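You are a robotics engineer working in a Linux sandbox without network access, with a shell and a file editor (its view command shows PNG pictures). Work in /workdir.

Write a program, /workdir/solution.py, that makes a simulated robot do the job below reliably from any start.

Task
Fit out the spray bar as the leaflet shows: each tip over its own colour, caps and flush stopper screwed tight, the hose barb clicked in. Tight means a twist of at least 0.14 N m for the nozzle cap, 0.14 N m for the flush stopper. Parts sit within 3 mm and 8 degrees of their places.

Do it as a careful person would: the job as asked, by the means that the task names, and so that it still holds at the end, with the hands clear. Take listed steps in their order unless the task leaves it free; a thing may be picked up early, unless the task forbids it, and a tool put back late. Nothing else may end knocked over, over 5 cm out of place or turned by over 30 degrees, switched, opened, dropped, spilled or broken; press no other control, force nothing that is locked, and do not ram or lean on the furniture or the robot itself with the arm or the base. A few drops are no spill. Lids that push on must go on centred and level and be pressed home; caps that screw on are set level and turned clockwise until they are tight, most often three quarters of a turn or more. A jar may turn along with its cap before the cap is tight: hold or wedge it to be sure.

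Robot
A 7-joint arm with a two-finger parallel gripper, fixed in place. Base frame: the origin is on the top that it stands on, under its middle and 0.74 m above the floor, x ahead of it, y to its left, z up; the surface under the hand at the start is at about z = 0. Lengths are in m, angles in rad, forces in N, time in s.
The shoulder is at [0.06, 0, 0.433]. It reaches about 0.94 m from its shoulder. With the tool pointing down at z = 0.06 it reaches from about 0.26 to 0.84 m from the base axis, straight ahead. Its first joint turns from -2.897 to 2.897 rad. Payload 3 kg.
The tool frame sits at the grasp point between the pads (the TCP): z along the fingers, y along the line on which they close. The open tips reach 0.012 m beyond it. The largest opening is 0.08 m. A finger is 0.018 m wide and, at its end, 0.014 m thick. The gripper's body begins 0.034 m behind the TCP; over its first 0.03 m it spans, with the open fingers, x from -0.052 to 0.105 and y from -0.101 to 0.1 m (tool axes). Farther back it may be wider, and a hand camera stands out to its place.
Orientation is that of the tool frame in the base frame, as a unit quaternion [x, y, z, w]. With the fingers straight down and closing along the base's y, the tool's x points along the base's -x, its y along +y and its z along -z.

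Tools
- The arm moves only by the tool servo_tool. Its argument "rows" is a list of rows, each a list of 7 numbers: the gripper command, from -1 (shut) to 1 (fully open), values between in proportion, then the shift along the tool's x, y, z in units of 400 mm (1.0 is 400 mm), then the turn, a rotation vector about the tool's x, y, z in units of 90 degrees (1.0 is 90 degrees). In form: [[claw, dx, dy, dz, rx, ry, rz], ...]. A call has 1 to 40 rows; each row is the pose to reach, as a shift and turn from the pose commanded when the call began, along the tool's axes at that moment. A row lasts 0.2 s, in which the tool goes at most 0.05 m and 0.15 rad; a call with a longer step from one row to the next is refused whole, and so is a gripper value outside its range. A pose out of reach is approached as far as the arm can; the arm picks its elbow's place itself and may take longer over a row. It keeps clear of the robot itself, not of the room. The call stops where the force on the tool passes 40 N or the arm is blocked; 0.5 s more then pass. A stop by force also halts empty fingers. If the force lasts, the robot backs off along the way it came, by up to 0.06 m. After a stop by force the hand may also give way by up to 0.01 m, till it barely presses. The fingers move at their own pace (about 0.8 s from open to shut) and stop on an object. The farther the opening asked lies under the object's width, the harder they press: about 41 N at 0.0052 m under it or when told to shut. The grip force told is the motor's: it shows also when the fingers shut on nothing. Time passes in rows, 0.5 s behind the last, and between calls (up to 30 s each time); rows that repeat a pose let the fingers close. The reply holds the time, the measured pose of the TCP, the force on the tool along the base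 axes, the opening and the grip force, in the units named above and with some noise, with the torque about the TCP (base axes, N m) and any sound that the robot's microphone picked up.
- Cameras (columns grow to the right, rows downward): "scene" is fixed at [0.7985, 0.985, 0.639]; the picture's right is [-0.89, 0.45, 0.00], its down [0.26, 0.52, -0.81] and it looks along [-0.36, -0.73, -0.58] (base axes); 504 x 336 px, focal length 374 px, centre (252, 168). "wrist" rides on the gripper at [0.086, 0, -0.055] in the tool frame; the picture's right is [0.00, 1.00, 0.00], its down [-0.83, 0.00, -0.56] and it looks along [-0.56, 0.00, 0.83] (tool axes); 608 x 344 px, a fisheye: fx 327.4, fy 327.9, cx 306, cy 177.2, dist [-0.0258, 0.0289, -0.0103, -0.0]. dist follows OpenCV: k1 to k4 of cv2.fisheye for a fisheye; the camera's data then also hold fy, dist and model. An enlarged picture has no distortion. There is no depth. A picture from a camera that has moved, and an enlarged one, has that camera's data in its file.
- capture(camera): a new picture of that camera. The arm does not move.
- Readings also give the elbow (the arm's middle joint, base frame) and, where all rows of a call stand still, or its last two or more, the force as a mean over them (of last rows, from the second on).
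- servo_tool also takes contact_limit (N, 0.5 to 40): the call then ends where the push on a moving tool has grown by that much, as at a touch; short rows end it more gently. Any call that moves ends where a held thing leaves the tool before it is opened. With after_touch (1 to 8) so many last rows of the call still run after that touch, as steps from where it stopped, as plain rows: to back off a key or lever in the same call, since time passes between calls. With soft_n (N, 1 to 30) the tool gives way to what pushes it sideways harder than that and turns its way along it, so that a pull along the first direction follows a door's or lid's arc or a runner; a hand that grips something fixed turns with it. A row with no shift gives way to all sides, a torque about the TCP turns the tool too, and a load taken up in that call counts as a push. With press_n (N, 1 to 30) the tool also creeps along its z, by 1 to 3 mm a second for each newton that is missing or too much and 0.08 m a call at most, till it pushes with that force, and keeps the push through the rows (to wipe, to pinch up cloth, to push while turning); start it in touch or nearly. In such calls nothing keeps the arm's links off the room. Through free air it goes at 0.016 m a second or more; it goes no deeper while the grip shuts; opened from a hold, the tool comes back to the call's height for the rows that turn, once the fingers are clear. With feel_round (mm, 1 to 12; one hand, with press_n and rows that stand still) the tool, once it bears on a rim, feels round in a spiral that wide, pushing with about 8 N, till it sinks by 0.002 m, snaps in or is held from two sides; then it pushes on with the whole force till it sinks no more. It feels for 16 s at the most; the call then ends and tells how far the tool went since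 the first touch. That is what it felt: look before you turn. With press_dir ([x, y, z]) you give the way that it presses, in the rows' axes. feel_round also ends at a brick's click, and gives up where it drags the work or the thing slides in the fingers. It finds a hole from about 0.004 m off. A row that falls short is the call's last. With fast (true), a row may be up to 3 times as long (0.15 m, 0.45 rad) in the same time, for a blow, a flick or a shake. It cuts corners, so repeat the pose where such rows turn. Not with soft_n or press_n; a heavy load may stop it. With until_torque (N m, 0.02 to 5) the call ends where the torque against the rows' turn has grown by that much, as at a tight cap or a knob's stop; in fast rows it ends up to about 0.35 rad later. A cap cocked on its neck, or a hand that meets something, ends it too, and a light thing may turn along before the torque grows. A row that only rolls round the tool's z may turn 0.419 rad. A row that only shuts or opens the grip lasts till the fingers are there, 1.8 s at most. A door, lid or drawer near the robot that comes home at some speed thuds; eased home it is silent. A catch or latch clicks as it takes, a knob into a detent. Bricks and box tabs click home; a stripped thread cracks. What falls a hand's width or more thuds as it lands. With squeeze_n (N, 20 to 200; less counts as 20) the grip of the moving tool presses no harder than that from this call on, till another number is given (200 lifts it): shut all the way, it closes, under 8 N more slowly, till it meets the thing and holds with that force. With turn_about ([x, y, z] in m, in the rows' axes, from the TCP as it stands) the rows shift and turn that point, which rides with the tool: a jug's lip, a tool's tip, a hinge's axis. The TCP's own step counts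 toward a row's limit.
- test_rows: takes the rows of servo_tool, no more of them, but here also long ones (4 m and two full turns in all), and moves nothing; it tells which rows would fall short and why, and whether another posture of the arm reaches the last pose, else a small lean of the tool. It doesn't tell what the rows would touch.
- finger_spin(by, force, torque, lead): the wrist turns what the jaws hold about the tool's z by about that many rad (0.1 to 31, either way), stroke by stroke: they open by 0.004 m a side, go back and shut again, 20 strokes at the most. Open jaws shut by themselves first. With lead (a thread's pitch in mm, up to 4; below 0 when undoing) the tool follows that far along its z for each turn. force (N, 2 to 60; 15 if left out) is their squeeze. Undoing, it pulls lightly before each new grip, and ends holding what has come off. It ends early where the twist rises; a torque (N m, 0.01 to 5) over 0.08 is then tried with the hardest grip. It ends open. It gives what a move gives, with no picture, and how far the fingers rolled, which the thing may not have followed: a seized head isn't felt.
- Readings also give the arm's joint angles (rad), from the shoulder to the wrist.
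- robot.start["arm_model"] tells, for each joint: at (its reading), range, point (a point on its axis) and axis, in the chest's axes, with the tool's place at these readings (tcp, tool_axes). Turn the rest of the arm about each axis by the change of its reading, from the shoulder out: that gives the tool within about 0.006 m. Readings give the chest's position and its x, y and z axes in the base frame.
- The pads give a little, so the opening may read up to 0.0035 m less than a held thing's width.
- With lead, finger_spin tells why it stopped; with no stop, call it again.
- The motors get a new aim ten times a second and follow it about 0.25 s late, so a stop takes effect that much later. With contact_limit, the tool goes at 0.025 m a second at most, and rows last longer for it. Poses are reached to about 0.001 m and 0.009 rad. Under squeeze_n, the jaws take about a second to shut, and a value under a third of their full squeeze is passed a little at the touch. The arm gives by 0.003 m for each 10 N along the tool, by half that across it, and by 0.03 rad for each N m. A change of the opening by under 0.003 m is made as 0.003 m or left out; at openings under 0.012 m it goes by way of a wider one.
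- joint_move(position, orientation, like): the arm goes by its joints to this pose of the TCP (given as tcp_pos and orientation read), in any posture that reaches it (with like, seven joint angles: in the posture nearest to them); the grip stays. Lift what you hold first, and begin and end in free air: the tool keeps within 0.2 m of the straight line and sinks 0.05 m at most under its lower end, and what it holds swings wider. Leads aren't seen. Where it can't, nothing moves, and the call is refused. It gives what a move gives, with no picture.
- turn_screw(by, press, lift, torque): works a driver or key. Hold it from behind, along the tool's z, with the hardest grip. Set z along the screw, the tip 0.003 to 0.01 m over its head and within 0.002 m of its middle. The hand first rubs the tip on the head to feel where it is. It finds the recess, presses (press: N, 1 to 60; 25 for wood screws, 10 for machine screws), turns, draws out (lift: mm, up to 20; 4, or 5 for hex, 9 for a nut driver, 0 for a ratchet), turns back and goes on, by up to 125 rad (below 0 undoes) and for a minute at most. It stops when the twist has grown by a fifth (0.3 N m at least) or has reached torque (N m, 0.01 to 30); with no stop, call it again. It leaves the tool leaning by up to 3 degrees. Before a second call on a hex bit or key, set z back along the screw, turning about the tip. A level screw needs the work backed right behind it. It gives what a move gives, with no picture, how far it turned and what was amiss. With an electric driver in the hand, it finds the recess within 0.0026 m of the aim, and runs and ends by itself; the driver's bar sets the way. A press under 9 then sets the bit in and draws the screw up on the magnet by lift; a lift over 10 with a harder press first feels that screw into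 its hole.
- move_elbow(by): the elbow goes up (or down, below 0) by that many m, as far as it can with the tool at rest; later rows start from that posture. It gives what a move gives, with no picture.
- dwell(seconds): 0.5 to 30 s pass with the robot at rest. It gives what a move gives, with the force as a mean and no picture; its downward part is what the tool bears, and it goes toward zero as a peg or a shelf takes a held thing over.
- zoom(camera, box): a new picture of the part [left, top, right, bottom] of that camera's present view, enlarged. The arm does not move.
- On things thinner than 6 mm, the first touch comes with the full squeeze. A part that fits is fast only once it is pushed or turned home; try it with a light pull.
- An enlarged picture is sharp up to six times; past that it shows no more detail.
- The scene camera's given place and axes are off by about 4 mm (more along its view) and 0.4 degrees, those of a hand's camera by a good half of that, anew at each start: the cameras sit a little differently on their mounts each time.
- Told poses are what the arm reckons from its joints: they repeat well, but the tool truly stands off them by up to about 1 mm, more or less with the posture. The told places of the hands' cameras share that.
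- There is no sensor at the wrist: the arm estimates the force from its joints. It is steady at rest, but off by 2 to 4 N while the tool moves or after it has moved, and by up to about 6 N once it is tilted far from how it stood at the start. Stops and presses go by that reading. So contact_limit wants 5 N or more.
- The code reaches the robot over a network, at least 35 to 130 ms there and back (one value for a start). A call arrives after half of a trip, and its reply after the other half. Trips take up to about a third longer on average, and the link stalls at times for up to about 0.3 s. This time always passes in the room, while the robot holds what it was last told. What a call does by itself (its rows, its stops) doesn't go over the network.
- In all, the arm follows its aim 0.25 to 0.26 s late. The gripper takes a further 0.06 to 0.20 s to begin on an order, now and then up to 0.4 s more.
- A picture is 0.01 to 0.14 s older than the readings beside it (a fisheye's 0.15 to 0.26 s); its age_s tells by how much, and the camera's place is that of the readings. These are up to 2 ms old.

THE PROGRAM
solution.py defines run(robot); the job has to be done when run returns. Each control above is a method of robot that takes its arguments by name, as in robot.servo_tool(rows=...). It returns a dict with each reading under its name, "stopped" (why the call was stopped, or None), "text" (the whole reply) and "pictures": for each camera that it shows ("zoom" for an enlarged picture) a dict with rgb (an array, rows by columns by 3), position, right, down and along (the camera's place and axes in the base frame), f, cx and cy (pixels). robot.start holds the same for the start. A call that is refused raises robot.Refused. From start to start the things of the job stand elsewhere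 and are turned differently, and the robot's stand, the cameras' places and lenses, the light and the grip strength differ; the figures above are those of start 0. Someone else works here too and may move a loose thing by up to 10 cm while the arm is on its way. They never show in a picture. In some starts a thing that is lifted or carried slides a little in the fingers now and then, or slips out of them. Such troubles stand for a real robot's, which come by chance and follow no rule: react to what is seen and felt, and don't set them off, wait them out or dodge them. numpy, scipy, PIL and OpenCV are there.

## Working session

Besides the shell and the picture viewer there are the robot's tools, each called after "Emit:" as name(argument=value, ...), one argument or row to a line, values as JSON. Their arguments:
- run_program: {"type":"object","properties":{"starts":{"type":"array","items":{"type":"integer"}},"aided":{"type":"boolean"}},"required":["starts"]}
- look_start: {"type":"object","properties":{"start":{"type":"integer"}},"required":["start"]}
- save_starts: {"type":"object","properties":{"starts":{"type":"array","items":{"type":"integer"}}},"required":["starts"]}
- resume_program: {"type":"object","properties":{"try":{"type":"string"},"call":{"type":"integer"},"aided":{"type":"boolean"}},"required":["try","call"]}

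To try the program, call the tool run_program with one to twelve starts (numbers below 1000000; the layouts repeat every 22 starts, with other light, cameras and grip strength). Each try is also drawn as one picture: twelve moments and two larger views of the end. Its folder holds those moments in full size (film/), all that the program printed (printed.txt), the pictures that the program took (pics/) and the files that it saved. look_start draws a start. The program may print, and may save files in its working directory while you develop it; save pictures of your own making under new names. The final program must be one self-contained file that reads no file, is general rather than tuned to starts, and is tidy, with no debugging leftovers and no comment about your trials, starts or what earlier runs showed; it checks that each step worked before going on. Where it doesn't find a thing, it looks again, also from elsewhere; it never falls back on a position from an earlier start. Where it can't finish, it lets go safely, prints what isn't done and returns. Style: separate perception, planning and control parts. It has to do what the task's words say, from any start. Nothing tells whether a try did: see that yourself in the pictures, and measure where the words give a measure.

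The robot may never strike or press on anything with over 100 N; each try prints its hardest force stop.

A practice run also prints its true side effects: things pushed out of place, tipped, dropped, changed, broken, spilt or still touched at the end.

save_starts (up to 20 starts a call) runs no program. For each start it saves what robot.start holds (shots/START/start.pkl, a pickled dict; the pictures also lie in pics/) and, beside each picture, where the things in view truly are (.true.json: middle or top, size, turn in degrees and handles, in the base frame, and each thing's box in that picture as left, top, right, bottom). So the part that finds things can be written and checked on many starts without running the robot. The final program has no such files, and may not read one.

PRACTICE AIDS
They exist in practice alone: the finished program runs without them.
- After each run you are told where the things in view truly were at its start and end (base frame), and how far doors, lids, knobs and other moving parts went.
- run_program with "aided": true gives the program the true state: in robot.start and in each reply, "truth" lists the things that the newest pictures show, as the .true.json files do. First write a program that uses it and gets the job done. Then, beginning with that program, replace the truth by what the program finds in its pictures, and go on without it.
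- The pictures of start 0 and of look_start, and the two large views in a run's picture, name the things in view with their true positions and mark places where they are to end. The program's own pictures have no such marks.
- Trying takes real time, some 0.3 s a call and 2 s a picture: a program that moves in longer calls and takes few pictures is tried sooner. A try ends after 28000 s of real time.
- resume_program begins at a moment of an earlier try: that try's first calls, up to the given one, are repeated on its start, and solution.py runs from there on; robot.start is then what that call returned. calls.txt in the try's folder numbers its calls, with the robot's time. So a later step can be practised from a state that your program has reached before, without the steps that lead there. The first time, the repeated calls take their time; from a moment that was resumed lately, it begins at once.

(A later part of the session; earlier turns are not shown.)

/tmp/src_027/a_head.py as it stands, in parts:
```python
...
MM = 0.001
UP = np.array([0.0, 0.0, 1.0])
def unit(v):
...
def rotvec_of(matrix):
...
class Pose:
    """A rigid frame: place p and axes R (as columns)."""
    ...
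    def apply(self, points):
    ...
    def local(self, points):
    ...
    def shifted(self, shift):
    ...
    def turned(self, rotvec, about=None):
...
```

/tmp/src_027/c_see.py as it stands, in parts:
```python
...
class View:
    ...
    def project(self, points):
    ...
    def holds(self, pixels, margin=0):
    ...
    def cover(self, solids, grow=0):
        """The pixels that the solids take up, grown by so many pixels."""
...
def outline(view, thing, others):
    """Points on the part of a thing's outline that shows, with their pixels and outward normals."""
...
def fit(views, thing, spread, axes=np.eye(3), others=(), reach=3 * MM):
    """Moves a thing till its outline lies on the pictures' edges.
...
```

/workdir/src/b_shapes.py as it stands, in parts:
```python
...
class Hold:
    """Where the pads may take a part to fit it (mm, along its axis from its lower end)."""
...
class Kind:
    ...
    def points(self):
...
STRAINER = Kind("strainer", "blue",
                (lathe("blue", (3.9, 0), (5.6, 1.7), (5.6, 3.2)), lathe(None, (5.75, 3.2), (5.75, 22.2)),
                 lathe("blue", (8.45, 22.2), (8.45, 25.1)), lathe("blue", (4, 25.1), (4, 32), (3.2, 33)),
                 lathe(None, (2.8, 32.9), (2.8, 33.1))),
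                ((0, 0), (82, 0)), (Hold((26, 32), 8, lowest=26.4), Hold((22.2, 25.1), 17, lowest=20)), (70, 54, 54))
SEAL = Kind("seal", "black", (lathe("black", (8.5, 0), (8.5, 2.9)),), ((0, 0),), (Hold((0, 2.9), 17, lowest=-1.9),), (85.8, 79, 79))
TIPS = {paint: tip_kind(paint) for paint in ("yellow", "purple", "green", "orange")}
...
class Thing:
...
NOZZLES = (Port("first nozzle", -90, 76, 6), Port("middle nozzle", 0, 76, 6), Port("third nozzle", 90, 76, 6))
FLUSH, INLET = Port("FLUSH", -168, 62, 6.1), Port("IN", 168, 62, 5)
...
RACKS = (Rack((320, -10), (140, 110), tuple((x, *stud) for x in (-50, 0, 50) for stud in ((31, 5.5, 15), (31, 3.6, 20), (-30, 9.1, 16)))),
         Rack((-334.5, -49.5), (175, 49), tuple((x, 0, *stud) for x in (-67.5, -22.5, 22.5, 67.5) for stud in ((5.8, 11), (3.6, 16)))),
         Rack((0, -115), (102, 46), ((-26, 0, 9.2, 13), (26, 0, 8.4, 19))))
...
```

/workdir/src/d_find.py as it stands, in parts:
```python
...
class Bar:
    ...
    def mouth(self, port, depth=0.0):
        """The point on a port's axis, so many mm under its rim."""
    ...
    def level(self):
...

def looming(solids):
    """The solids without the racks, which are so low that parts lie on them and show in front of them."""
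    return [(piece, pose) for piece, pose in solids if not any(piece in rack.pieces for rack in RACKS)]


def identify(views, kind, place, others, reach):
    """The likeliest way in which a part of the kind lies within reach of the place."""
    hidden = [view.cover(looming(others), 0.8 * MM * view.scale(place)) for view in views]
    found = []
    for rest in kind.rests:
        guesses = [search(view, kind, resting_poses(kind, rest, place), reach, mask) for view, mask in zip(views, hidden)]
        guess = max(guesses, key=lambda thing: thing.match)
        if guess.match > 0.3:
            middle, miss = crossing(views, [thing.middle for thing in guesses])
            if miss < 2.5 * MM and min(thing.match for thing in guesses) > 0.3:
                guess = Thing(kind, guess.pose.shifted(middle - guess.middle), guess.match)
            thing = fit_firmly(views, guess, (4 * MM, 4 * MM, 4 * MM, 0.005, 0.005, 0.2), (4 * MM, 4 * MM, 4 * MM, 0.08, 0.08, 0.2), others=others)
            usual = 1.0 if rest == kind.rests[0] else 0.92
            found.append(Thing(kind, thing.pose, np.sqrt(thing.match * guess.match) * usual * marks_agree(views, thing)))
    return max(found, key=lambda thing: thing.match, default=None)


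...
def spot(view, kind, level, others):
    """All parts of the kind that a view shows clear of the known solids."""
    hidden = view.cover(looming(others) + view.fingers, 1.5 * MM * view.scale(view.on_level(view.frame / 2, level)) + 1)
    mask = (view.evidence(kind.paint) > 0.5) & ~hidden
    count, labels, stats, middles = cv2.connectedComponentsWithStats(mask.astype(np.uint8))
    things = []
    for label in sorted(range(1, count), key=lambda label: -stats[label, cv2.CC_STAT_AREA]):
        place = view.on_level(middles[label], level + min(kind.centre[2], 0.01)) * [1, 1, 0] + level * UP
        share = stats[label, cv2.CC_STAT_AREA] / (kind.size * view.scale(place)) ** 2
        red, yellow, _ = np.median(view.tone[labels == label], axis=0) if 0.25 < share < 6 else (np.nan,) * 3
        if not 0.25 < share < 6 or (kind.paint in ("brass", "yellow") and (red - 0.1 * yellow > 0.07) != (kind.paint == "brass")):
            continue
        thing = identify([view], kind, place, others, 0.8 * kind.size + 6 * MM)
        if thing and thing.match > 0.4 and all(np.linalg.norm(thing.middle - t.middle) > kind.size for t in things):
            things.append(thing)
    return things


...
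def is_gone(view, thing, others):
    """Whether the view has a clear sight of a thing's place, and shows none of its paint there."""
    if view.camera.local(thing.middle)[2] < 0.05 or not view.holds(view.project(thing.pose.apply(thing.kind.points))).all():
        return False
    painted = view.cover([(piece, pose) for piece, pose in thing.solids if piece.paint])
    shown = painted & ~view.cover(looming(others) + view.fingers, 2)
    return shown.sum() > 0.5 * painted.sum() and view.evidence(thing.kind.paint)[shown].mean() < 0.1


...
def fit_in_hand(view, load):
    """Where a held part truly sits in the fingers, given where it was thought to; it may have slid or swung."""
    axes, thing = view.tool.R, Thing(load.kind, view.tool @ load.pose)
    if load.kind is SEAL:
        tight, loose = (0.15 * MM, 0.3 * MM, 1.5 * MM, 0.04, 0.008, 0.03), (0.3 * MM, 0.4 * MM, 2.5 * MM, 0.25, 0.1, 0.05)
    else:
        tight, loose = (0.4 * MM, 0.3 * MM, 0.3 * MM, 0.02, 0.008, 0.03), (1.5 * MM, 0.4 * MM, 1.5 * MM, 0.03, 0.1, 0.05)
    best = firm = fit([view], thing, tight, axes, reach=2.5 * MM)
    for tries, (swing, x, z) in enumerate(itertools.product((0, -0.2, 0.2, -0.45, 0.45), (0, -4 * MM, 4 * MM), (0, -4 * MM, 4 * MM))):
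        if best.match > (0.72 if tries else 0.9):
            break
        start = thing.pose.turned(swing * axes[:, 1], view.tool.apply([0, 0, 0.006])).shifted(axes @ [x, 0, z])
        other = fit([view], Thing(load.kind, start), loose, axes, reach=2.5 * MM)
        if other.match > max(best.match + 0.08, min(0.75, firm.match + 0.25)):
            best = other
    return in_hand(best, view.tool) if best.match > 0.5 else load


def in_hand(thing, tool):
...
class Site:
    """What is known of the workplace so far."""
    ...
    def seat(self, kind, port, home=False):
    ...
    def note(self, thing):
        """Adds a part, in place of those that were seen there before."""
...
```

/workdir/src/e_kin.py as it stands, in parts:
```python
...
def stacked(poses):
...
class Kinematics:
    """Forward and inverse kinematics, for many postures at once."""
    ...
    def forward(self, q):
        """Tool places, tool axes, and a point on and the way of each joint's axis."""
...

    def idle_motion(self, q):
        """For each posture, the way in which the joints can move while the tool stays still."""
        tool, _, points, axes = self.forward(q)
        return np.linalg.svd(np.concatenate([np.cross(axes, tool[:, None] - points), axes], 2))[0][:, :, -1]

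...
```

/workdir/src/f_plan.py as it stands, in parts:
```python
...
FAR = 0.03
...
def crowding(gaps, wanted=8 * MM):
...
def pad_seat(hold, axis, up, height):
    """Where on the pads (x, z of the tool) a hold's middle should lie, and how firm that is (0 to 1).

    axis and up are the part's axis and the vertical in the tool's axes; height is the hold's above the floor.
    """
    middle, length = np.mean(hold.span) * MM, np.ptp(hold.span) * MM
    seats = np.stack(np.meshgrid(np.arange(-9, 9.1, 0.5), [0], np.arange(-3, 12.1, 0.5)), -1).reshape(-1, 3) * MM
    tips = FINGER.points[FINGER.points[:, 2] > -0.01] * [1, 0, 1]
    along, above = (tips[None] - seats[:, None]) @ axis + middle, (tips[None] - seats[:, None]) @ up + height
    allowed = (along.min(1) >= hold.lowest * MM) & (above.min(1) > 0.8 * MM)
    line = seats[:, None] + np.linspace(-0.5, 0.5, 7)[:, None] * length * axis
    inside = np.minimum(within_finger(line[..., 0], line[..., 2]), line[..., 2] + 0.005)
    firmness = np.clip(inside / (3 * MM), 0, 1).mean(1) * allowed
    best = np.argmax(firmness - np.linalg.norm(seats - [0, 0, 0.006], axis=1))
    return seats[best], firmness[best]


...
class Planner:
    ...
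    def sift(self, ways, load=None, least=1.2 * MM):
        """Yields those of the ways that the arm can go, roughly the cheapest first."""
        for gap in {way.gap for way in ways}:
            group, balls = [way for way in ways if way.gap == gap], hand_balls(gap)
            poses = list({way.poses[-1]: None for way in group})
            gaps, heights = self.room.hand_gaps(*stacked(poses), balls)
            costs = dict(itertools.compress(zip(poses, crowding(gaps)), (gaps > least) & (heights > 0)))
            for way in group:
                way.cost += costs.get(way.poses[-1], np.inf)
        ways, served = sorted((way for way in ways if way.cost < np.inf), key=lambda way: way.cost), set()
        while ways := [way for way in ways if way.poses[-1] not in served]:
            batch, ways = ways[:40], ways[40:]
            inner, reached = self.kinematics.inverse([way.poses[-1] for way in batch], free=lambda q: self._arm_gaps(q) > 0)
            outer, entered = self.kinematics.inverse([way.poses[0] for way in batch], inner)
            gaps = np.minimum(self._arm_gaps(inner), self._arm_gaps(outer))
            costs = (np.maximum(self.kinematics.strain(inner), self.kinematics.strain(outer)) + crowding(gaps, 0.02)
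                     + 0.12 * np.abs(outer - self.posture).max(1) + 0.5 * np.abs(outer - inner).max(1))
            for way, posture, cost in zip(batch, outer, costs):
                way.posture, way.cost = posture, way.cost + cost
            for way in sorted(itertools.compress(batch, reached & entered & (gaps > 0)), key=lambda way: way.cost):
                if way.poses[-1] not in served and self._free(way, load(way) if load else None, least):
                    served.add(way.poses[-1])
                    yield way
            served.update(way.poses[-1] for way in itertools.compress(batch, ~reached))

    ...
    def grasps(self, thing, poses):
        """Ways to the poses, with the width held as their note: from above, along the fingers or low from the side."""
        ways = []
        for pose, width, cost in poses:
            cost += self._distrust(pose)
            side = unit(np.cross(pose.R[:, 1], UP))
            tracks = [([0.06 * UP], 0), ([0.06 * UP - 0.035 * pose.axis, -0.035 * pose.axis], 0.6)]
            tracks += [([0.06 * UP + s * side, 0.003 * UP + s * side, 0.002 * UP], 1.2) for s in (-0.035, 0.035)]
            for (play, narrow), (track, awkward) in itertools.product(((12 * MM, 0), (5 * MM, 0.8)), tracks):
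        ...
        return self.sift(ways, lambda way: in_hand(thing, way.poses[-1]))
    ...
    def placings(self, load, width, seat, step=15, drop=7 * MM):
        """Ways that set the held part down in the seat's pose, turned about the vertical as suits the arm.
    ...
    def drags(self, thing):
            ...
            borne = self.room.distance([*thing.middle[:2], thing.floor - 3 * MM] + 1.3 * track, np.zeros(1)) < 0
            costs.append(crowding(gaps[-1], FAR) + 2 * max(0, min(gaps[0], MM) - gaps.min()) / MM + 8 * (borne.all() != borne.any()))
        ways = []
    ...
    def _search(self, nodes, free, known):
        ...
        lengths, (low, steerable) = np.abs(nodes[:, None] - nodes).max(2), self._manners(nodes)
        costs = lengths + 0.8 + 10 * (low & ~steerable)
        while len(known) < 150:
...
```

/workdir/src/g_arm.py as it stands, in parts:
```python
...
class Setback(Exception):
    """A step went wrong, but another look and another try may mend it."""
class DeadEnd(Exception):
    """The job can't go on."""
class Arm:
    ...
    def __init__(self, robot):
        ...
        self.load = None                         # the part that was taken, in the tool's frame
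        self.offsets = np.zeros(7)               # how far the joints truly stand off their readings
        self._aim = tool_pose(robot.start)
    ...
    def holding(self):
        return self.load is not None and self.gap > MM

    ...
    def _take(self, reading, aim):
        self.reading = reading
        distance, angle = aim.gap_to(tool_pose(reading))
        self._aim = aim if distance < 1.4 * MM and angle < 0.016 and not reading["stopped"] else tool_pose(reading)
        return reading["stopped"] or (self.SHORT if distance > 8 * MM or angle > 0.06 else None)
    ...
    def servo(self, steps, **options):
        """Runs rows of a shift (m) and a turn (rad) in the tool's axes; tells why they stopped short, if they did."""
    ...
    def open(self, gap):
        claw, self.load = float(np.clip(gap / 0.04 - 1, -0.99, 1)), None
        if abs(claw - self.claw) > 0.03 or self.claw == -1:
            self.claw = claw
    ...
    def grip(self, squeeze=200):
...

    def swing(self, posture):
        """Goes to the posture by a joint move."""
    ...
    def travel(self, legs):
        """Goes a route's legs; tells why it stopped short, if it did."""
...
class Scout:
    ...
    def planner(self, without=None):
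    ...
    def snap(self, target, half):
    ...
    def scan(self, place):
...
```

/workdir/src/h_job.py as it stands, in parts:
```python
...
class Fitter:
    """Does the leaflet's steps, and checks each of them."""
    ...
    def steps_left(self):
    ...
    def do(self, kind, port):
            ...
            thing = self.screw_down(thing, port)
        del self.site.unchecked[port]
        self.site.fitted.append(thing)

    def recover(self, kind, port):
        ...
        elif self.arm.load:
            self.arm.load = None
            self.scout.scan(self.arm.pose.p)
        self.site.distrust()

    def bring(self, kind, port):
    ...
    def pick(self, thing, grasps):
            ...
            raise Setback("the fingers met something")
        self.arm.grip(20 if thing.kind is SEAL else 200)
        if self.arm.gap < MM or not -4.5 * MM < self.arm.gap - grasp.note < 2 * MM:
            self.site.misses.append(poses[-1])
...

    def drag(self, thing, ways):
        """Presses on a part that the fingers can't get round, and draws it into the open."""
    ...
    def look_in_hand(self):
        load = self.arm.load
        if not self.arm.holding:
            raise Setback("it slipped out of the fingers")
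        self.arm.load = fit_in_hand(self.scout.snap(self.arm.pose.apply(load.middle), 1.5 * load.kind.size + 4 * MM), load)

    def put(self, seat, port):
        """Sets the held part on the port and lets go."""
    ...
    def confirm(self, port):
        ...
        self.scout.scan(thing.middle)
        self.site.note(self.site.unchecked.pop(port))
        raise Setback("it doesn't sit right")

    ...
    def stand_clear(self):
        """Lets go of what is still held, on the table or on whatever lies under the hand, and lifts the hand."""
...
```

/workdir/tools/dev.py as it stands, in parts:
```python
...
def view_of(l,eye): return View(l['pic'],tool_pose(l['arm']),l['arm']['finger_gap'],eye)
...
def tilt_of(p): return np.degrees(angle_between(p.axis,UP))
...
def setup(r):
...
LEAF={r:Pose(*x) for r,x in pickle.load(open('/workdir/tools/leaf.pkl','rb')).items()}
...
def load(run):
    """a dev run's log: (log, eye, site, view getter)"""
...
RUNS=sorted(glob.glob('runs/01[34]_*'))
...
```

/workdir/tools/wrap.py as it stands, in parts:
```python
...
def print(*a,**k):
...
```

View /tmp/m.png

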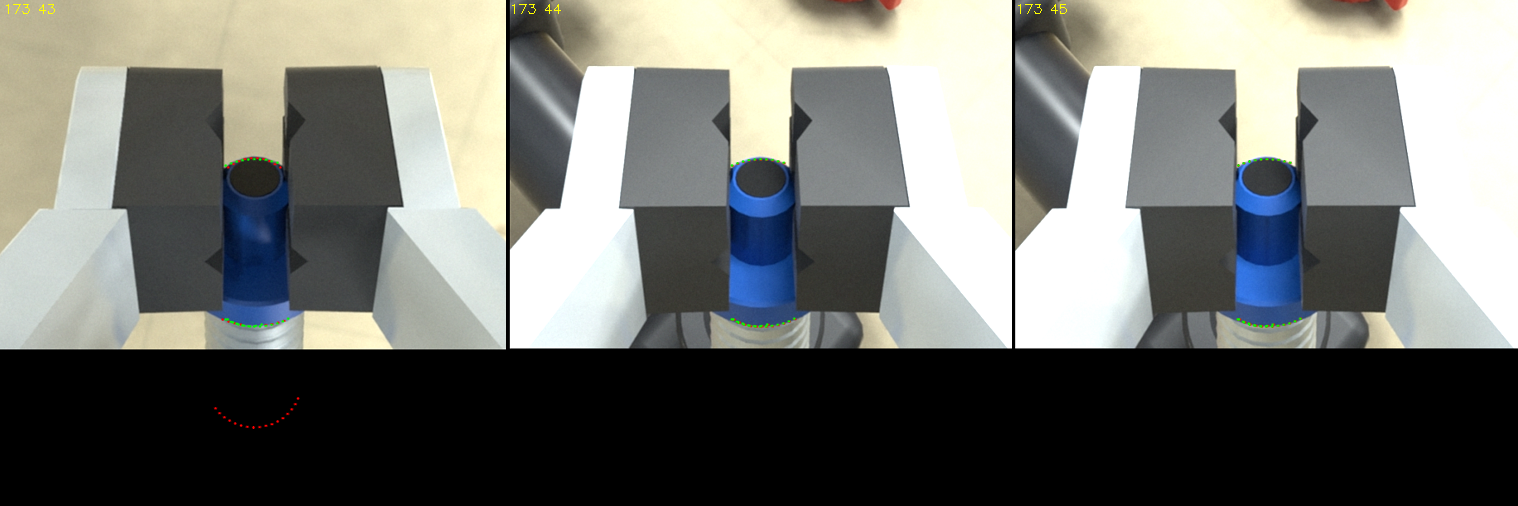

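```bash
cd /workdir && export PYTHONPATH=$PYTHONPATH:. && python3 - <<'E'
from tools.ed import sub
# ---- shapes
sub('b_shapes.py','''((0, 0),), (Hold((0, 2.9), 17, lowest=-1.9),), (85.8, 79, 79))''','''((0, 0), (90, 0)), (Hold((0, 2.9), 17, lowest=-1.9),), (85.8, 79, 79))''')
# ---- perception
sub('d_find.py',('''def looming(solids):''','''def identify('''),'''def looming(solids, level):
    """Those of the solids that may hide a part which rests at that level; it shows in front of lower ones."""
    return [(piece, pose) for piece, pose in solids if pose.apply(piece.points)[:, 2].max() > level + 0.021]


''',
'view.cover(looming(others), 0.8 * MM','view.cover(looming(others, place[2]), 0.8 * MM',
'view.cover(looming(others) + view.fingers, 1.5 * MM','view.cover(looming(others, level) + view.fingers, 1.5 * MM',
'view.cover(looming(others) + view.fingers, 2)','view.cover(looming(others, thing.floor) + view.fingers, 2)',
('''    best = firm = fit([view], thing, tight''','''    return in_hand(best, view.tool)'''),'''    best = firm = fit([view], thing, tight, axes, reach=2.5 * MM)
    for tries, (swing, x, z) in enumerate(itertools.product((0, -0.2, 0.2, -0.45, 0.45), (0, -4 * MM, 4 * MM), (0, -4 * MM, 4 * MM))):
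        if best.match > (0.72 if tries else 0.9):
            break
        start = thing.pose.turned(swing * axes[:, 1], view.tool.apply([0, 0, 0.006])).shifted(axes @ [x, 0, z])
        other = fit([view], Thing(load.kind, start), loose, axes, reach=2.5 * MM)
        if other.match > max(best.match + 0.08, min(0.75, firm.match + 0.25)) and other.match * len(outline(view, other, ())[0]) > 30:
            best = other
''')
# ---- planning
sub('e_kin.py','''    def idle_motion(self, q):''','''    def spare_reach(self, p, R):
        """How much further the arm could stretch towards each pose."""
        shoulder, elbow, wrist = self.points[1::2]
        (x, y, z), away = self.tool.local(wrist), np.einsum("nij,ni->nj", R, shoulder - p)
        length = np.linalg.norm(elbow - shoulder) + np.linalg.norm(wrist - elbow)
        return length - np.hypot(np.hypot(away[:, 0], away[:, 1]) - np.hypot(x, y), away[:, 2] - z)

    def idle_motion(self, q):''')
sub('f_plan.py','''        for gap in {way.gap for way in ways}:
            group''','''        if ways:
            spare = np.minimum(*(self.kinematics.spare_reach(*stacked([way.poses[k] for way in ways])) for k in (0, -1)))
            ways = list(itertools.compress(ways, spare > 0))
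        for gap in {way.gap for way in ways}:
            group''',
'np.clip(inside / (3 * MM), 0, 1)','np.clip(inside / min(3 * MM, length / 2), 0, 1)',
'''        costs = lengths + 0.8 + 10 * (low & ~steerable)''','''        costs = lengths + 0.8 + 10 * (low & ~steerable) + 15 * np.maximum(0, self.kinematics.forward(nodes)[0][:, 2] - 0.2)''',
'''            costs.append(crowding(gaps[-1], FAR) + 2 * max(0, min(gaps[0], MM) - gaps.min()) / MM + 8 * (borne.all() != borne.any()))''',
'''            rolling = np.linalg.norm(np.cross(thing.pose.axis, unit(pull))) * (4 if thing.kind is SEAL else 1)
            costs.append(crowding(gaps[-1], FAR) + 2 * max(0, min(gaps[0], MM) - gaps.min()) / MM + 8 * (borne.all() != borne.any()) + rolling)''',
'''        """Ways to the poses, with the width held as their note: from above, along the fingers or low from the side."""
        ways = []
        for pose, width, cost in poses:''','''        """Ways to the poses, with the width held as their note: from above, along the fingers or low from the side."""
        ways = []
        for pose, width, cost in () if thing.kind is SEAL and not thing.standing else poses:''')
# ---- control
sub('g_arm.py','''        self.offsets = np.zeros(7) ''','''        self.lost = False                        # whether it is known to have fallen out
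        self.offsets = np.zeros(7) ''',
'return self.load is not None and self.gap > MM','return self.load is not None and self.gap > MM and not self.lost',
'''        self.reading = reading
''','''        self.reading = reading
        self.lost |= self.load is not None and "left the tool" in reading["text"]
''',
'''        claw, self.load = float(np.clip(gap / 0.04 - 1, -0.99, 1)), None
''','''        claw, self.load, self.lost = float(np.clip(gap / 0.04 - 1, -0.99, 1)), None, False
''',
'''    def swing(self, posture):''','''    def pinch(self, gap):
        """Closes on a soft part no further than to this opening."""
        for _ in range(3):
            self.open(gap)
            self.servo([np.zeros(6)] * 2)
            if abs(self.gap - gap) < 0.9 * MM:
                break
            self.open(gap + 8 * MM)

    def swing(self, posture):''')
sub('h_job.py','''        self.arm.grip(20 if thing.kind is SEAL else 200)
''','''        self.close_on(thing)
''',
'''    def drag(self, thing, ways):''','''    def close_on(self, thing):
        """A seal keeps its shape in a firm grip only while a peg fills it."""
        if thing.kind is not SEAL:
            self.arm.grip()
        elif thing.perched:
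            self.arm.grip(20)
        else:
            self.arm.pinch(15 * MM)

    def drag(self, thing, ways):''',
('''        load = self.arm.load
        if not self.arm.holding:
            raise Setback("it slipped out of the fingers")
        self.arm.load = fit_in''','''    def put('''),'''        arm, load = self.arm, self.arm.load
        view = self.scout.snap(arm.pose.apply(load.middle), 1.5 * load.kind.size + 4 * MM)
        arm.load = fit_in_hand(view, load)
        arm.lost |= arm.load is load and arm.claw > -1 and is_gone(view, Thing(load.kind, view.tool @ load.pose), ())
        if not arm.holding:
            raise Setback("it slipped out of the fingers")

''',
'''            self.arm.load = None
            self.scout.scan(self.arm.pose.p)
''','''            self.arm.load = None
            self.scout.scan(self.arm.pose.p)
            self.site.unchecked.setdefault(port, Thing(kind, self.site.seat(kind, port)))
''',
'''        self.site.note(self.site.unchecked.pop(port))
''','''        del self.site.unchecked[port]
        self.site.note(Thing(thing.kind, thing.pose.shifted(max(0, self.site.bar.mouth(port)[2] - thing.floor) * UP), 0.5))
''')
E
cat > /tmp/t.py <<'E'
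exec(open('tools/dev.py').read())
G,eye,site,V=load('039_start173'); kin=Kinematics(G['start'])
q=np.array([l['q'] for l in G['views']]); p,R=kin.forward(q)[:2]; s=kin.spare_reach(p,R); print('spare',s.min(),q[s.argmin()],kin.low)
for n in (43,44,45):
    v=V(n); L=Thing(STRAINER,Pose(*G['views'][43]['load'][0][1:3])); r=fit_in_hand(v,L); print(n,r.match,np.degrees(rotvec_of(r.pose.R@L.pose.R.T)),len(outline(v,Thing(STRAINER,v.tool@r.pose),())[0]))
for ns in ((49,),(49,47),(49,48)):
    t=identify([V(n) for n in ns],STRAINER,site.bar.mouth(NOZZLES[1]),site.fixtures,0.02); print(ns,t and (t.middle,tilt_of(t.pose),t.match))
# count of outline points in all in-hand fits
for r in sorted(glob.glob('runs/027_*'))[:6]+sorted(glob.glob('runs/034_*')):
    G,eye,site,V=load(r); out={}
    for n,l in enumerate(G['views']):
        if 'load' in l:
            v=V(n); t=v.loads[-1]; out.setdefault(t.kind.name[-7:],set()).add(len(outline(v,t,())[0]))
    print(r[-3:],{k:(min(x),max(x)) for k,x in out.items()})
E
python3 /tmp/t.py
```

```text
spare 0.011193048647167636 [ 0.501  1.34   0.096  0.82   0.168  0.812 -0.983] [-2.8623 -1.7279 -2.8623  0.1047 -2.8623 -0.576  -3.6477]
43 0.5940877795219421 [-0.0192  0.0028  0.1393] 17
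44 1.0 [-0.005   0.0036 -0.1168] 19
45 1.0 [-0.0057  0.0037 -0.1361] 19
(49,) (array([0.409 , 0.164 , 0.0826]), np.float64(92.01096242053957), np.float64(0.7731783886891662))
(49, 47) (array([0.4078, 0.1652, 0.0814]), np.float64(89.94620873283843), np.float64(0.7484749539241575))
(49, 48) (array([0.408 , 0.1651, 0.0815]), np.float64(89.80049239850852), np.float64(0.7296760035460959))
121 {'trainer': (18, 57), 'seal': (42, 47), 'low tip': (49, 49), 'ple tip': (40, 42), 'een tip': (36, 36), 'cap': (112, 123), 'se barb': (96, 99), 'stopper': (105, 106)}
122 {'trainer': (54, 70), 'seal': (43, 50), 'low tip': (40, 40), 'ple tip': (41, 42), 'een tip': (55, 55), 'cap': (122, 145), 'se barb': (85, 117), 'stopper': (107, 115)}
123 {'trainer': (56, 68), 'seal': (43, 47), 'low tip': (39, 39), 'ple tip': (39, 40), 'een tip': (41, 52), 'cap': (119, 122), 'se barb': (97, 160), 'stopper': (99, 117)}
124 {'trainer': (55, 60), 'seal': (42, 44), 'low tip': (39, 39), 'ple tip': (46, 46), 'een tip': (42, 43), 'cap': (113, 121), 'se barb': (106, 106), 'stopper': (106, 107)}
125 {'trainer': (59, 69), 'seal': (44, 46), 'low tip': (37, 37), 'ple tip': (43, 43), 'een tip': (41, 41), 'cap': (119, 121), 'se barb': (60, 60), 'stopper': (101, 102)}
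126 {'trainer': (56, 70), 'seal': (45, 48), 'low tip': (35, 35), 'ple tip': (42, 43), 'een tip': (41, 42), 'cap': (116, 125), 'se barb': (94, 156), 'stopper': (97, 97)}
139 {'trainer': (57, 59), 'seal': (46, 48), 'low tip': (35, 35), 'ple tip': (40, 40), 'een tip': (43, 43), 'cap': (111, 123), 'se barb': (92, 127), 'stopper': (101, 101)}
145 {'trainer': (59, 59)}
147 {'trainer': (46, 59), 'seal': (43, 47), 'low tip': (37, 37), 'ple tip': (43, 44), 'een tip': (41, 41), 'cap': (120, 123), 'se barb': (64, 65), 'stopper': (95, 107)}
151 {'trainer': (49, 59)}
```

```bash
cd /workdir && export PYTHONPATH=$PYTHONPATH:. && python3 - <<'E'
from tools.ed import sub
sub('d_find.py','[0]) > 30:','[0]) > 22:',
('''    """Those of the solids that may hide''','''def identify('''),'''    """Those of the solids that may hide a part which rests at that level. It shows in front of lower ones, and of the racks."""
    return [(piece, pose) for piece, pose in solids
            if pose.apply(piece.points)[:, 2].max() > level + 2 * MM and not any(piece in rack.pieces for rack in RACKS)]


''')
sub('h_job.py','thing.floor) * UP), 0.5))','thing.floor) * UP)))')
E
cat > tools/stress.py <<'E'

# ======================= development only: forced drops, one for each kind
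_MAXSET=1000
_pick0=Fitter.pick; _dropped=set(); _RNG=None; _skip=set(); _WHICH={}
def _pick(self,thing,grasps):
    global _RNG
    if _RNG is None:
        _RNG=np.random.default_rng(int(abs(self.arm.robot.start['tcp_pos'][0])*1e6))
        _WHICH.update({k:NOZZLES[_RNG.integers(3)] for k in('strainer','seal','tip','cap')},barb=INLET,stopper=FLUSH)
    _pick0(self,thing,grasps)
    kind,port=self.steps_left()[0]; key=kind.name.split()[-1]
    if key in _dropped or (_WHICH[key] is not port and _WHICH[key] not in _skip): return
    _dropped.add(key)
    seat=self.site.seat(kind,port); arm=self.arm
    way=next(self.scout.planner().placings(arm.load,arm.gap,seat),None)
    route=way and self.scout.planner().route(way.posture,arm.gap,arm.load)
    if route and _RNG.random()>0.4:
        qs=[arm.posture]+[q for q,_ in route]; L=np.cumsum([0]+[np.abs(b-a).max()+0.3 for a,b in zip(qs,qs[1:])]); s=_RNG.random()*L[-1]
        k=min(np.searchsorted(L,s)-1,len(route)-1); k=max(k,0); f=(s-L[k])/(L[k+1]-L[k])
        arm.travel(route[:k]+[(qs[k]+f*(qs[k+1]-qs[k]),route[k][1])])
    load=arm.load; _p('>> DROP',kind.name,np.round(arm.pose.p*1000),'bar frame',np.round(self.site.bar.pose.local(arm.pose.p)*1000))
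    arm.open(arm.gap+8*MM); arm.servo([np.zeros(6)]*3); arm.grip(); arm.load=load
    raise Setback('DROP')
Fitter.pick=_pick
_left0=Fitter.steps_left
Fitter.steps_left=lambda self:[s for s in _left0(self) if s[1] not in _skip]
_work0=Fitter.work; _do0=Fitter.do; _tries=collections.Counter()
def _do(self,kind,port):
    if port not in self.site.unchecked:
        _tries[kind,port]+=1
        if _tries[kind,port]>6: raise DeadEnd('too many tries')
    _do0(self,kind,port)
Fitter.do=_do
def _work(self):
    while self.steps_left():
        try: _work0(self)
        except DeadEnd as e:
            kind,port=self.steps_left()[0]; _print('FAIL',kind.name,port.name,e); _p('>> FAIL',kind.name,port.name,e); _skip.add(port); self.stand_clear(); self.arm.load=None
Fitter.work=_work
def print(*a,**k):
    if _sys._getframe(1).f_code.co_name=='work': _p('>> setback',*a)
    else: _print(*a,**k)
E
cat > /tmp/t.py <<'E'
exec(open('tools/dev.py').read())
import multiprocessing as mp
def one(r):
    L,eye,bar=setup(r); site=Site(); site.bar=bar; site.leaflet=LEAF[r]
    site.racks={k:Pose(bar.pose.apply(np.append(k.place,0)*MM),bar.pose.R) for k in RACKS}; out=[]
    for l in L:
        if l['tag']=='survey':
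            for t in spot(view_of(l,eye),SEAL,0.01,site.fixtures):
                d=min(np.linalg.norm((t.middle-x['centre'])[:2]) for x in L[-1]['truth'] if 'seal' in x['name'])
                if d>0.012 and t.match>0.55 or d<0.012 and (not t.standing or t.match<0.75): out.append('%s %s m%.2f tilt%.0f'%('false' if d>0.012 else 'true',np.round(bar.pose.local(t.middle)*1000),t.match,tilt_of(t.pose)))
    return r[-2:],out
with mp.Pool(4) as p:
    for x in p.map(one,RUNS):
        if x[1]: print(*x)
for run,ns,at in (('039_start138',range(64,80),(0.577,0.444,0)),('039_start134',range(59,99),(0.675,-0.172,0)),('039_start132',range(166,196),(0.503,0.499,0))):
    G,eye,site,V=load(run); o=[]
    for n in ns:
        v=V(n)
        if v.holds(v.project(np.array(at)),20): o.append((n,[(round(t.match,2),round(tilt_of(t.pose))) for t in spot(v,SEAL,0.01,site.fixtures) if np.linalg.norm(t.middle-at)<0.03]))
    print(run,o[:8])
E
nproc; python3 /tmp/t.py | sed 's/np.float64//g'
```

```text
2
44 ['false [363. -43.  11.] m0.68 tilt0', 'false [314. -42.  11.] m0.65 tilt0', 'false [264. -42.  11.] m0.61 tilt0', 'false [37. 97. 18.] m0.62 tilt90', 'false [ 21. 110.  19.] m0.67 tilt99', 'false [112. -23.  19.] m0.62 tilt90', 'false [-213.   10.   19.] m0.63 tilt90', 'false [160.  -9.  11.] m0.65 tilt0', 'false [  25. -115.   11.] m0.62 tilt0', 'false [-147.  -17.   19.] m0.59 tilt90']
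45 ['false [267. -42.  13.] m0.60 tilt0', 'false [113. -21.  20.] m0.63 tilt85', 'false [-113.  -21.   19.] m0.60 tilt94', 'true [262.  17.  20.] m0.52 tilt90', 'false [197.   9.  12.] m0.68 tilt0', 'false [-196.   -7.   12.] m0.67 tilt0']
46 ['false [368. -40.  12.] m0.66 tilt0', 'false [ 93. 147.  19.] m0.56 tilt90', 'false [320. -44.  13.] m0.63 tilt0', 'false [270. -44.  13.] m0.61 tilt0', 'false [214.   8.  13.] m0.64 tilt0', 'false [114. -17.  19.] m0.67 tilt90', 'false [104. 149.  21.] m0.67 tilt85', 'false [ -19. -110.   20.] m0.71 tilt91', 'false [-147.  -19.   20.] m0.65 tilt90', 'false [-196.   -6.   13.] m0.68 tilt0', 'false [-159. -303.   17.] m0.63 tilt94']
47 ['false [111. -24.  19.] m0.59 tilt90', 'false [264. -42.  11.] m0.57 tilt0', 'false [-114.  -20.   19.] m0.55 tilt90', 'false [208.  -8.  13.] m0.69 tilt0', 'true [258.  15.  19.] m0.43 tilt93', 'false [95. 12. 12.] m0.72 tilt0', 'false [148. -18.  18.] m0.58 tilt90', 'false [ -27. -114.   18.] m0.65 tilt90', 'false [-146.  -20.   19.] m0.65 tilt83', 'false [  22. -120.   12.] m0.62 tilt0']
48 ['false [112. -22.  20.] m0.62 tilt84', 'false [-113.  -16.   19.] m0.59 tilt94', 'false [-96.  -9.  12.] m0.69 tilt0']
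49 ['false [363. -37.  12.] m0.61 tilt0', 'false [314. -37.  12.] m0.60 tilt0', 'false [265. -38.  12.] m0.57 tilt0', 'false [272. -79.  19.] m0.56 tilt90', 'false [-112.  -12.   19.] m0.71 tilt95', 'false [112. -14.  19.] m0.76 tilt87', 'false [149. -16.  19.] m0.63 tilt94', 'false [ -28. -112.   12.] m0.55 tilt0', 'false [  22. -115.   20.] m0.61 tilt90', 'false [-146.  -18.   19.] m0.67 tilt90']
50 ['true [362.  18.  19.] m0.80 tilt90', 'false [365. -37.  12.] m0.66 tilt0', 'false [316. -37.  12.] m0.66 tilt0', 'false [267. -37.  12.] m0.61 tilt0', 'false [113. -19.  20.] m0.69 tilt90', 'false [-111.  -15.   19.] m0.58 tilt90', 'false [212.  10.  20.] m0.64 tilt90', 'false [  29. -118.   13.] m0.59 tilt0', 'false [273. -44.  13.] m0.59 tilt0', 'false [369. -44.  13.] m0.58 tilt0', 'false [148. -19.  20.] m0.57 tilt90', 'false [ -29. -113.   21.] m0.62 tilt95', 'false [  23. -117.   20.] m0.60 tilt90', 'false [-146.  -16.   20.] m0.64 tilt90']
51 ['false [266. -40.  11.] m0.61 tilt0', 'false [113. -16.  18.] m0.63 tilt83', 'false [148. -21.  19.] m0.59 tilt93', 'false [ -29. -114.   11.] m0.64 tilt0', 'false [-90.  75.  18.] m0.59 tilt90', 'false [  24. -114.   11.] m0.61 tilt0']
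52 ['false [266. -39.  12.] m0.55 tilt0', 'false [37. 33. 19.] m0.59 tilt87', 'false [113. -17.  19.] m0.63 tilt87', 'true [261.  14.  21.] m0.51 tilt90', 'false [309. 201.  12.] m0.79 tilt0', 'false [  23. -114.   11.] m0.59 tilt0']
53 ['false [264. -40.  12.] m0.60 tilt0', 'false [-112.  -17.   19.] m0.58 tilt94', 'false [112. -23.  19.] m0.60 tilt90', 'false [-144. -176.   19.] m0.63 tilt90', 'false [-210. -189.   21.] m0.68 tilt90', 'false [-126. -188.   12.] m0.76 tilt0', 'false [-123.  157.   19.] m0.81 tilt90', 'false [  29. -113.   12.] m0.67 tilt0', 'false [315. 189.  19.] m0.80 tilt90', 'false [ 74. -57.  19.] m0.62 tilt90', 'false [297. 198.  19.] m0.69 tilt90', 'false [ -33. -114.   19.] m0.60 tilt95', 'false [  21. -114.   11.] m0.62 tilt0', 'false [-112.  138.   19.] m0.64 tilt90', 'false [-130.  151.   12.] m0.77 tilt0', 'false [-56. 149.  18.] m0.66 tilt90', 'false [-146.  -19.   19.] m0.72 tilt84', 'false [-131. -200.   12.] m0.75 tilt0']
54 ['false [ 22. -97.  18.] m0.57 tilt85', 'false [266. -40.  12.] m0.60 tilt0', 'false [113. -19.  19.] m0.68 tilt85', 'true [261.  14.  20.] m0.44 tilt90', 'false [161.  -8.  12.] m0.67 tilt0', 'false [-106.  -15.   19.] m0.59 tilt90', 'false [-210.    8.   19.] m0.63 tilt88', 'false [  31. -118.   13.] m0.60 tilt1', 'false [322. -44.  12.] m0.56 tilt0', 'false [372. -44.  12.] m0.57 tilt0', 'false [273. -44.  12.] m0.55 tilt0', 'false [ -29. -113.   12.] m0.56 tilt0', 'false [  24. -117.   12.] m0.66 tilt0']
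55 ['false [267. -40.  12.] m0.66 tilt0', 'false [-113.  -22.   19.] m0.65 tilt99', 'false [113. -16.  19.] m0.60 tilt90', 'false [155. -13.  19.] m0.61 tilt90', 'false [  30. -116.   19.] m0.57 tilt90', 'false [148. -16.  19.] m0.59 tilt93', 'false [ -26. -120.   12.] m0.74 tilt0']
56 ['false [269. -44.  13.] m0.56 tilt0', 'false [114. -20.  19.] m0.71 tilt86', 'false [  9. -13.  12.] m0.64 tilt0', 'false [  31. -117.   12.] m0.64 tilt0', 'false [274. -44.  12.] m0.57 tilt0', 'false [196.  -4.  12.] m0.66 tilt0', 'false [ -32. -115.   20.] m0.59 tilt85', 'false [  24. -119.   12.] m0.67 tilt0', 'false [-148.  -17.   19.] m0.59 tilt90']
57 ['false [264. -41.  12.] m0.59 tilt0', 'false [112. -22.  19.] m0.62 tilt87', 'false [160.  -9.  12.] m0.64 tilt0', 'false [  20. -118.   12.] m0.60 tilt0', 'false [-149.  -18.   18.] m0.56 tilt90']
58 ['false [-59.  81.  18.] m0.67 tilt97', 'false [315. -39.  11.] m0.62 tilt0', 'false [268. -44.  12.] m0.62 tilt0', 'false [112. -17.  19.] m0.66 tilt90', 'false [-112.  -16.   18.] m0.60 tilt90', 'false [  29. -116.   12.] m0.67 tilt0', 'false [370. -44.  12.] m0.58 tilt0', 'false [273. -44.  12.] m0.56 tilt0', 'false [99. 20. 11.] m0.62 tilt0', 'false [147. -20.  19.] m0.59 tilt96', 'false [  25. -118.   12.] m0.65 tilt0', 'false [-84.  64.  19.] m0.56 tilt90']
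59 ['false [266. -41.  12.] m0.65 tilt0', 'false [-229. -239.   20.] m0.56 tilt90', 'false [ -32. -113.   20.] m0.55 tilt94', 'false [  23. -113.   12.] m0.58 tilt0']
60 ['false [267. -42.  12.] m0.61 tilt0', 'false [-213.   10.   19.] m0.65 tilt90', 'false [47. 14. 19.] m0.62 tilt90', 'false [373. -43.  12.] m0.56 tilt0', 'false [322. -43.  12.] m0.57 tilt0', 'false [273. -42.  12.] m0.56 tilt0', 'false [  37. -113.   19.] m0.66 tilt90', 'false [197.  10.  12.] m0.66 tilt0', 'false [94. 12. 12.] m0.59 tilt0', 'false [ -28. -121.   12.] m0.55 tilt0', 'false [-96. -11.  12.] m0.62 tilt0', 'false [-151.  -11.   11.] m0.58 tilt0', 'false [-193.   -8.   12.] m0.60 tilt0', 'false [ -3. -18.  17.] m0.65 tilt90']
61 ['false [114. -23.  19.] m0.64 tilt84', 'false [266. -41.  12.] m0.61 tilt0', 'false [-112.  -16.   19.] m0.61 tilt95', 'false [ 50. -10.  19.] m0.59 tilt90', 'false [149. -15.  19.] m0.58 tilt90', 'false [  21. -115.   11.] m0.70 tilt0', 'false [ -31. -114.   12.] m0.60 tilt0', 'false [-148.  -17.   19.] m0.63 tilt84']
62 ['false [-207.   51.   18.] m0.61 tilt101', 'false [363. -40.  11.] m0.61 tilt0', 'false [314. -40.  11.] m0.61 tilt0', 'false [264. -40.  11.] m0.60 tilt0', 'false [112. -19.  19.] m0.60 tilt87', 'false [131. 101.  19.] m0.58 tilt90', 'false [155. -15.  19.] m0.59 tilt90', 'false [ -20. -112.   11.] m0.56 tilt0', 'false [  21. -114.   11.] m0.57 tilt0', 'false [ -31. -113.   12.] m0.56 tilt0', 'false [-149.  -16.   19.] m0.58 tilt90', 'false [-268.  207.   19.] m0.70 tilt90', 'false [-289.  204.   12.] m0.81 tilt0']
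63 ['false [266. -39.  11.] m0.64 tilt0', 'false [113. -17.  19.] m0.72 tilt85', 'false [322. -43.  12.] m0.57 tilt0', 'false [273. -42.  12.] m0.58 tilt0', 'false [372. -41.  19.] m0.56 tilt90', 'false [  29. -112.   11.] m0.61 tilt0', 'false [  37. -114.   19.] m0.63 tilt90', 'false [101.  21.  11.] m0.58 tilt0']
64 ['false [265. -44.  12.] m0.61 tilt0', 'false [112. -24.  19.] m0.67 tilt85', 'false [-114.  -15.   19.] m0.75 tilt97', 'false [148. -16.  19.] m0.58 tilt94', 'false [  25. -118.   12.] m0.66 tilt0', 'false [-146.  -17.   19.] m0.61 tilt90']
65 ['false [266. -40.  11.] m0.58 tilt0', 'false [-164.  -16.   19.] m0.62 tilt90', 'false [-108.  -10.   11.] m0.58 tilt0', 'false [  18. -116.   19.] m0.57 tilt90', 'false [-149.  -17.   19.] m0.63 tilt90']
039_start138 [(64, [((0.81), 90), ((0.52), 0)]), (65, [((0.76), 90)]), (69, []), (71, [((0.77), 87)]), (73, []), (75, [((0.72), 93)]), (79, [((0.71), 90)])]
039_start134 [(59, [((0.69), 90)]), (66, [((0.82), 90)]), (67, [((0.81), 90)]), (76, [((0.71), 90)]), (79, [((0.72), 104)]), (80, [((0.68), 96)]), (84, [((0.73), 89)]), (86, [((0.74), 90)])]
039_start132 [(172, [((0.8), 90)]), (173, [((0.74), 90)]), (174, [((0.77), 90)]), (175, [((0.81), 90)]), (177, [((0.84), 87)]), (186, [((0.8), 90)]), (187, [((0.73), 90)]), (188, [((0.8), 90)])]
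```

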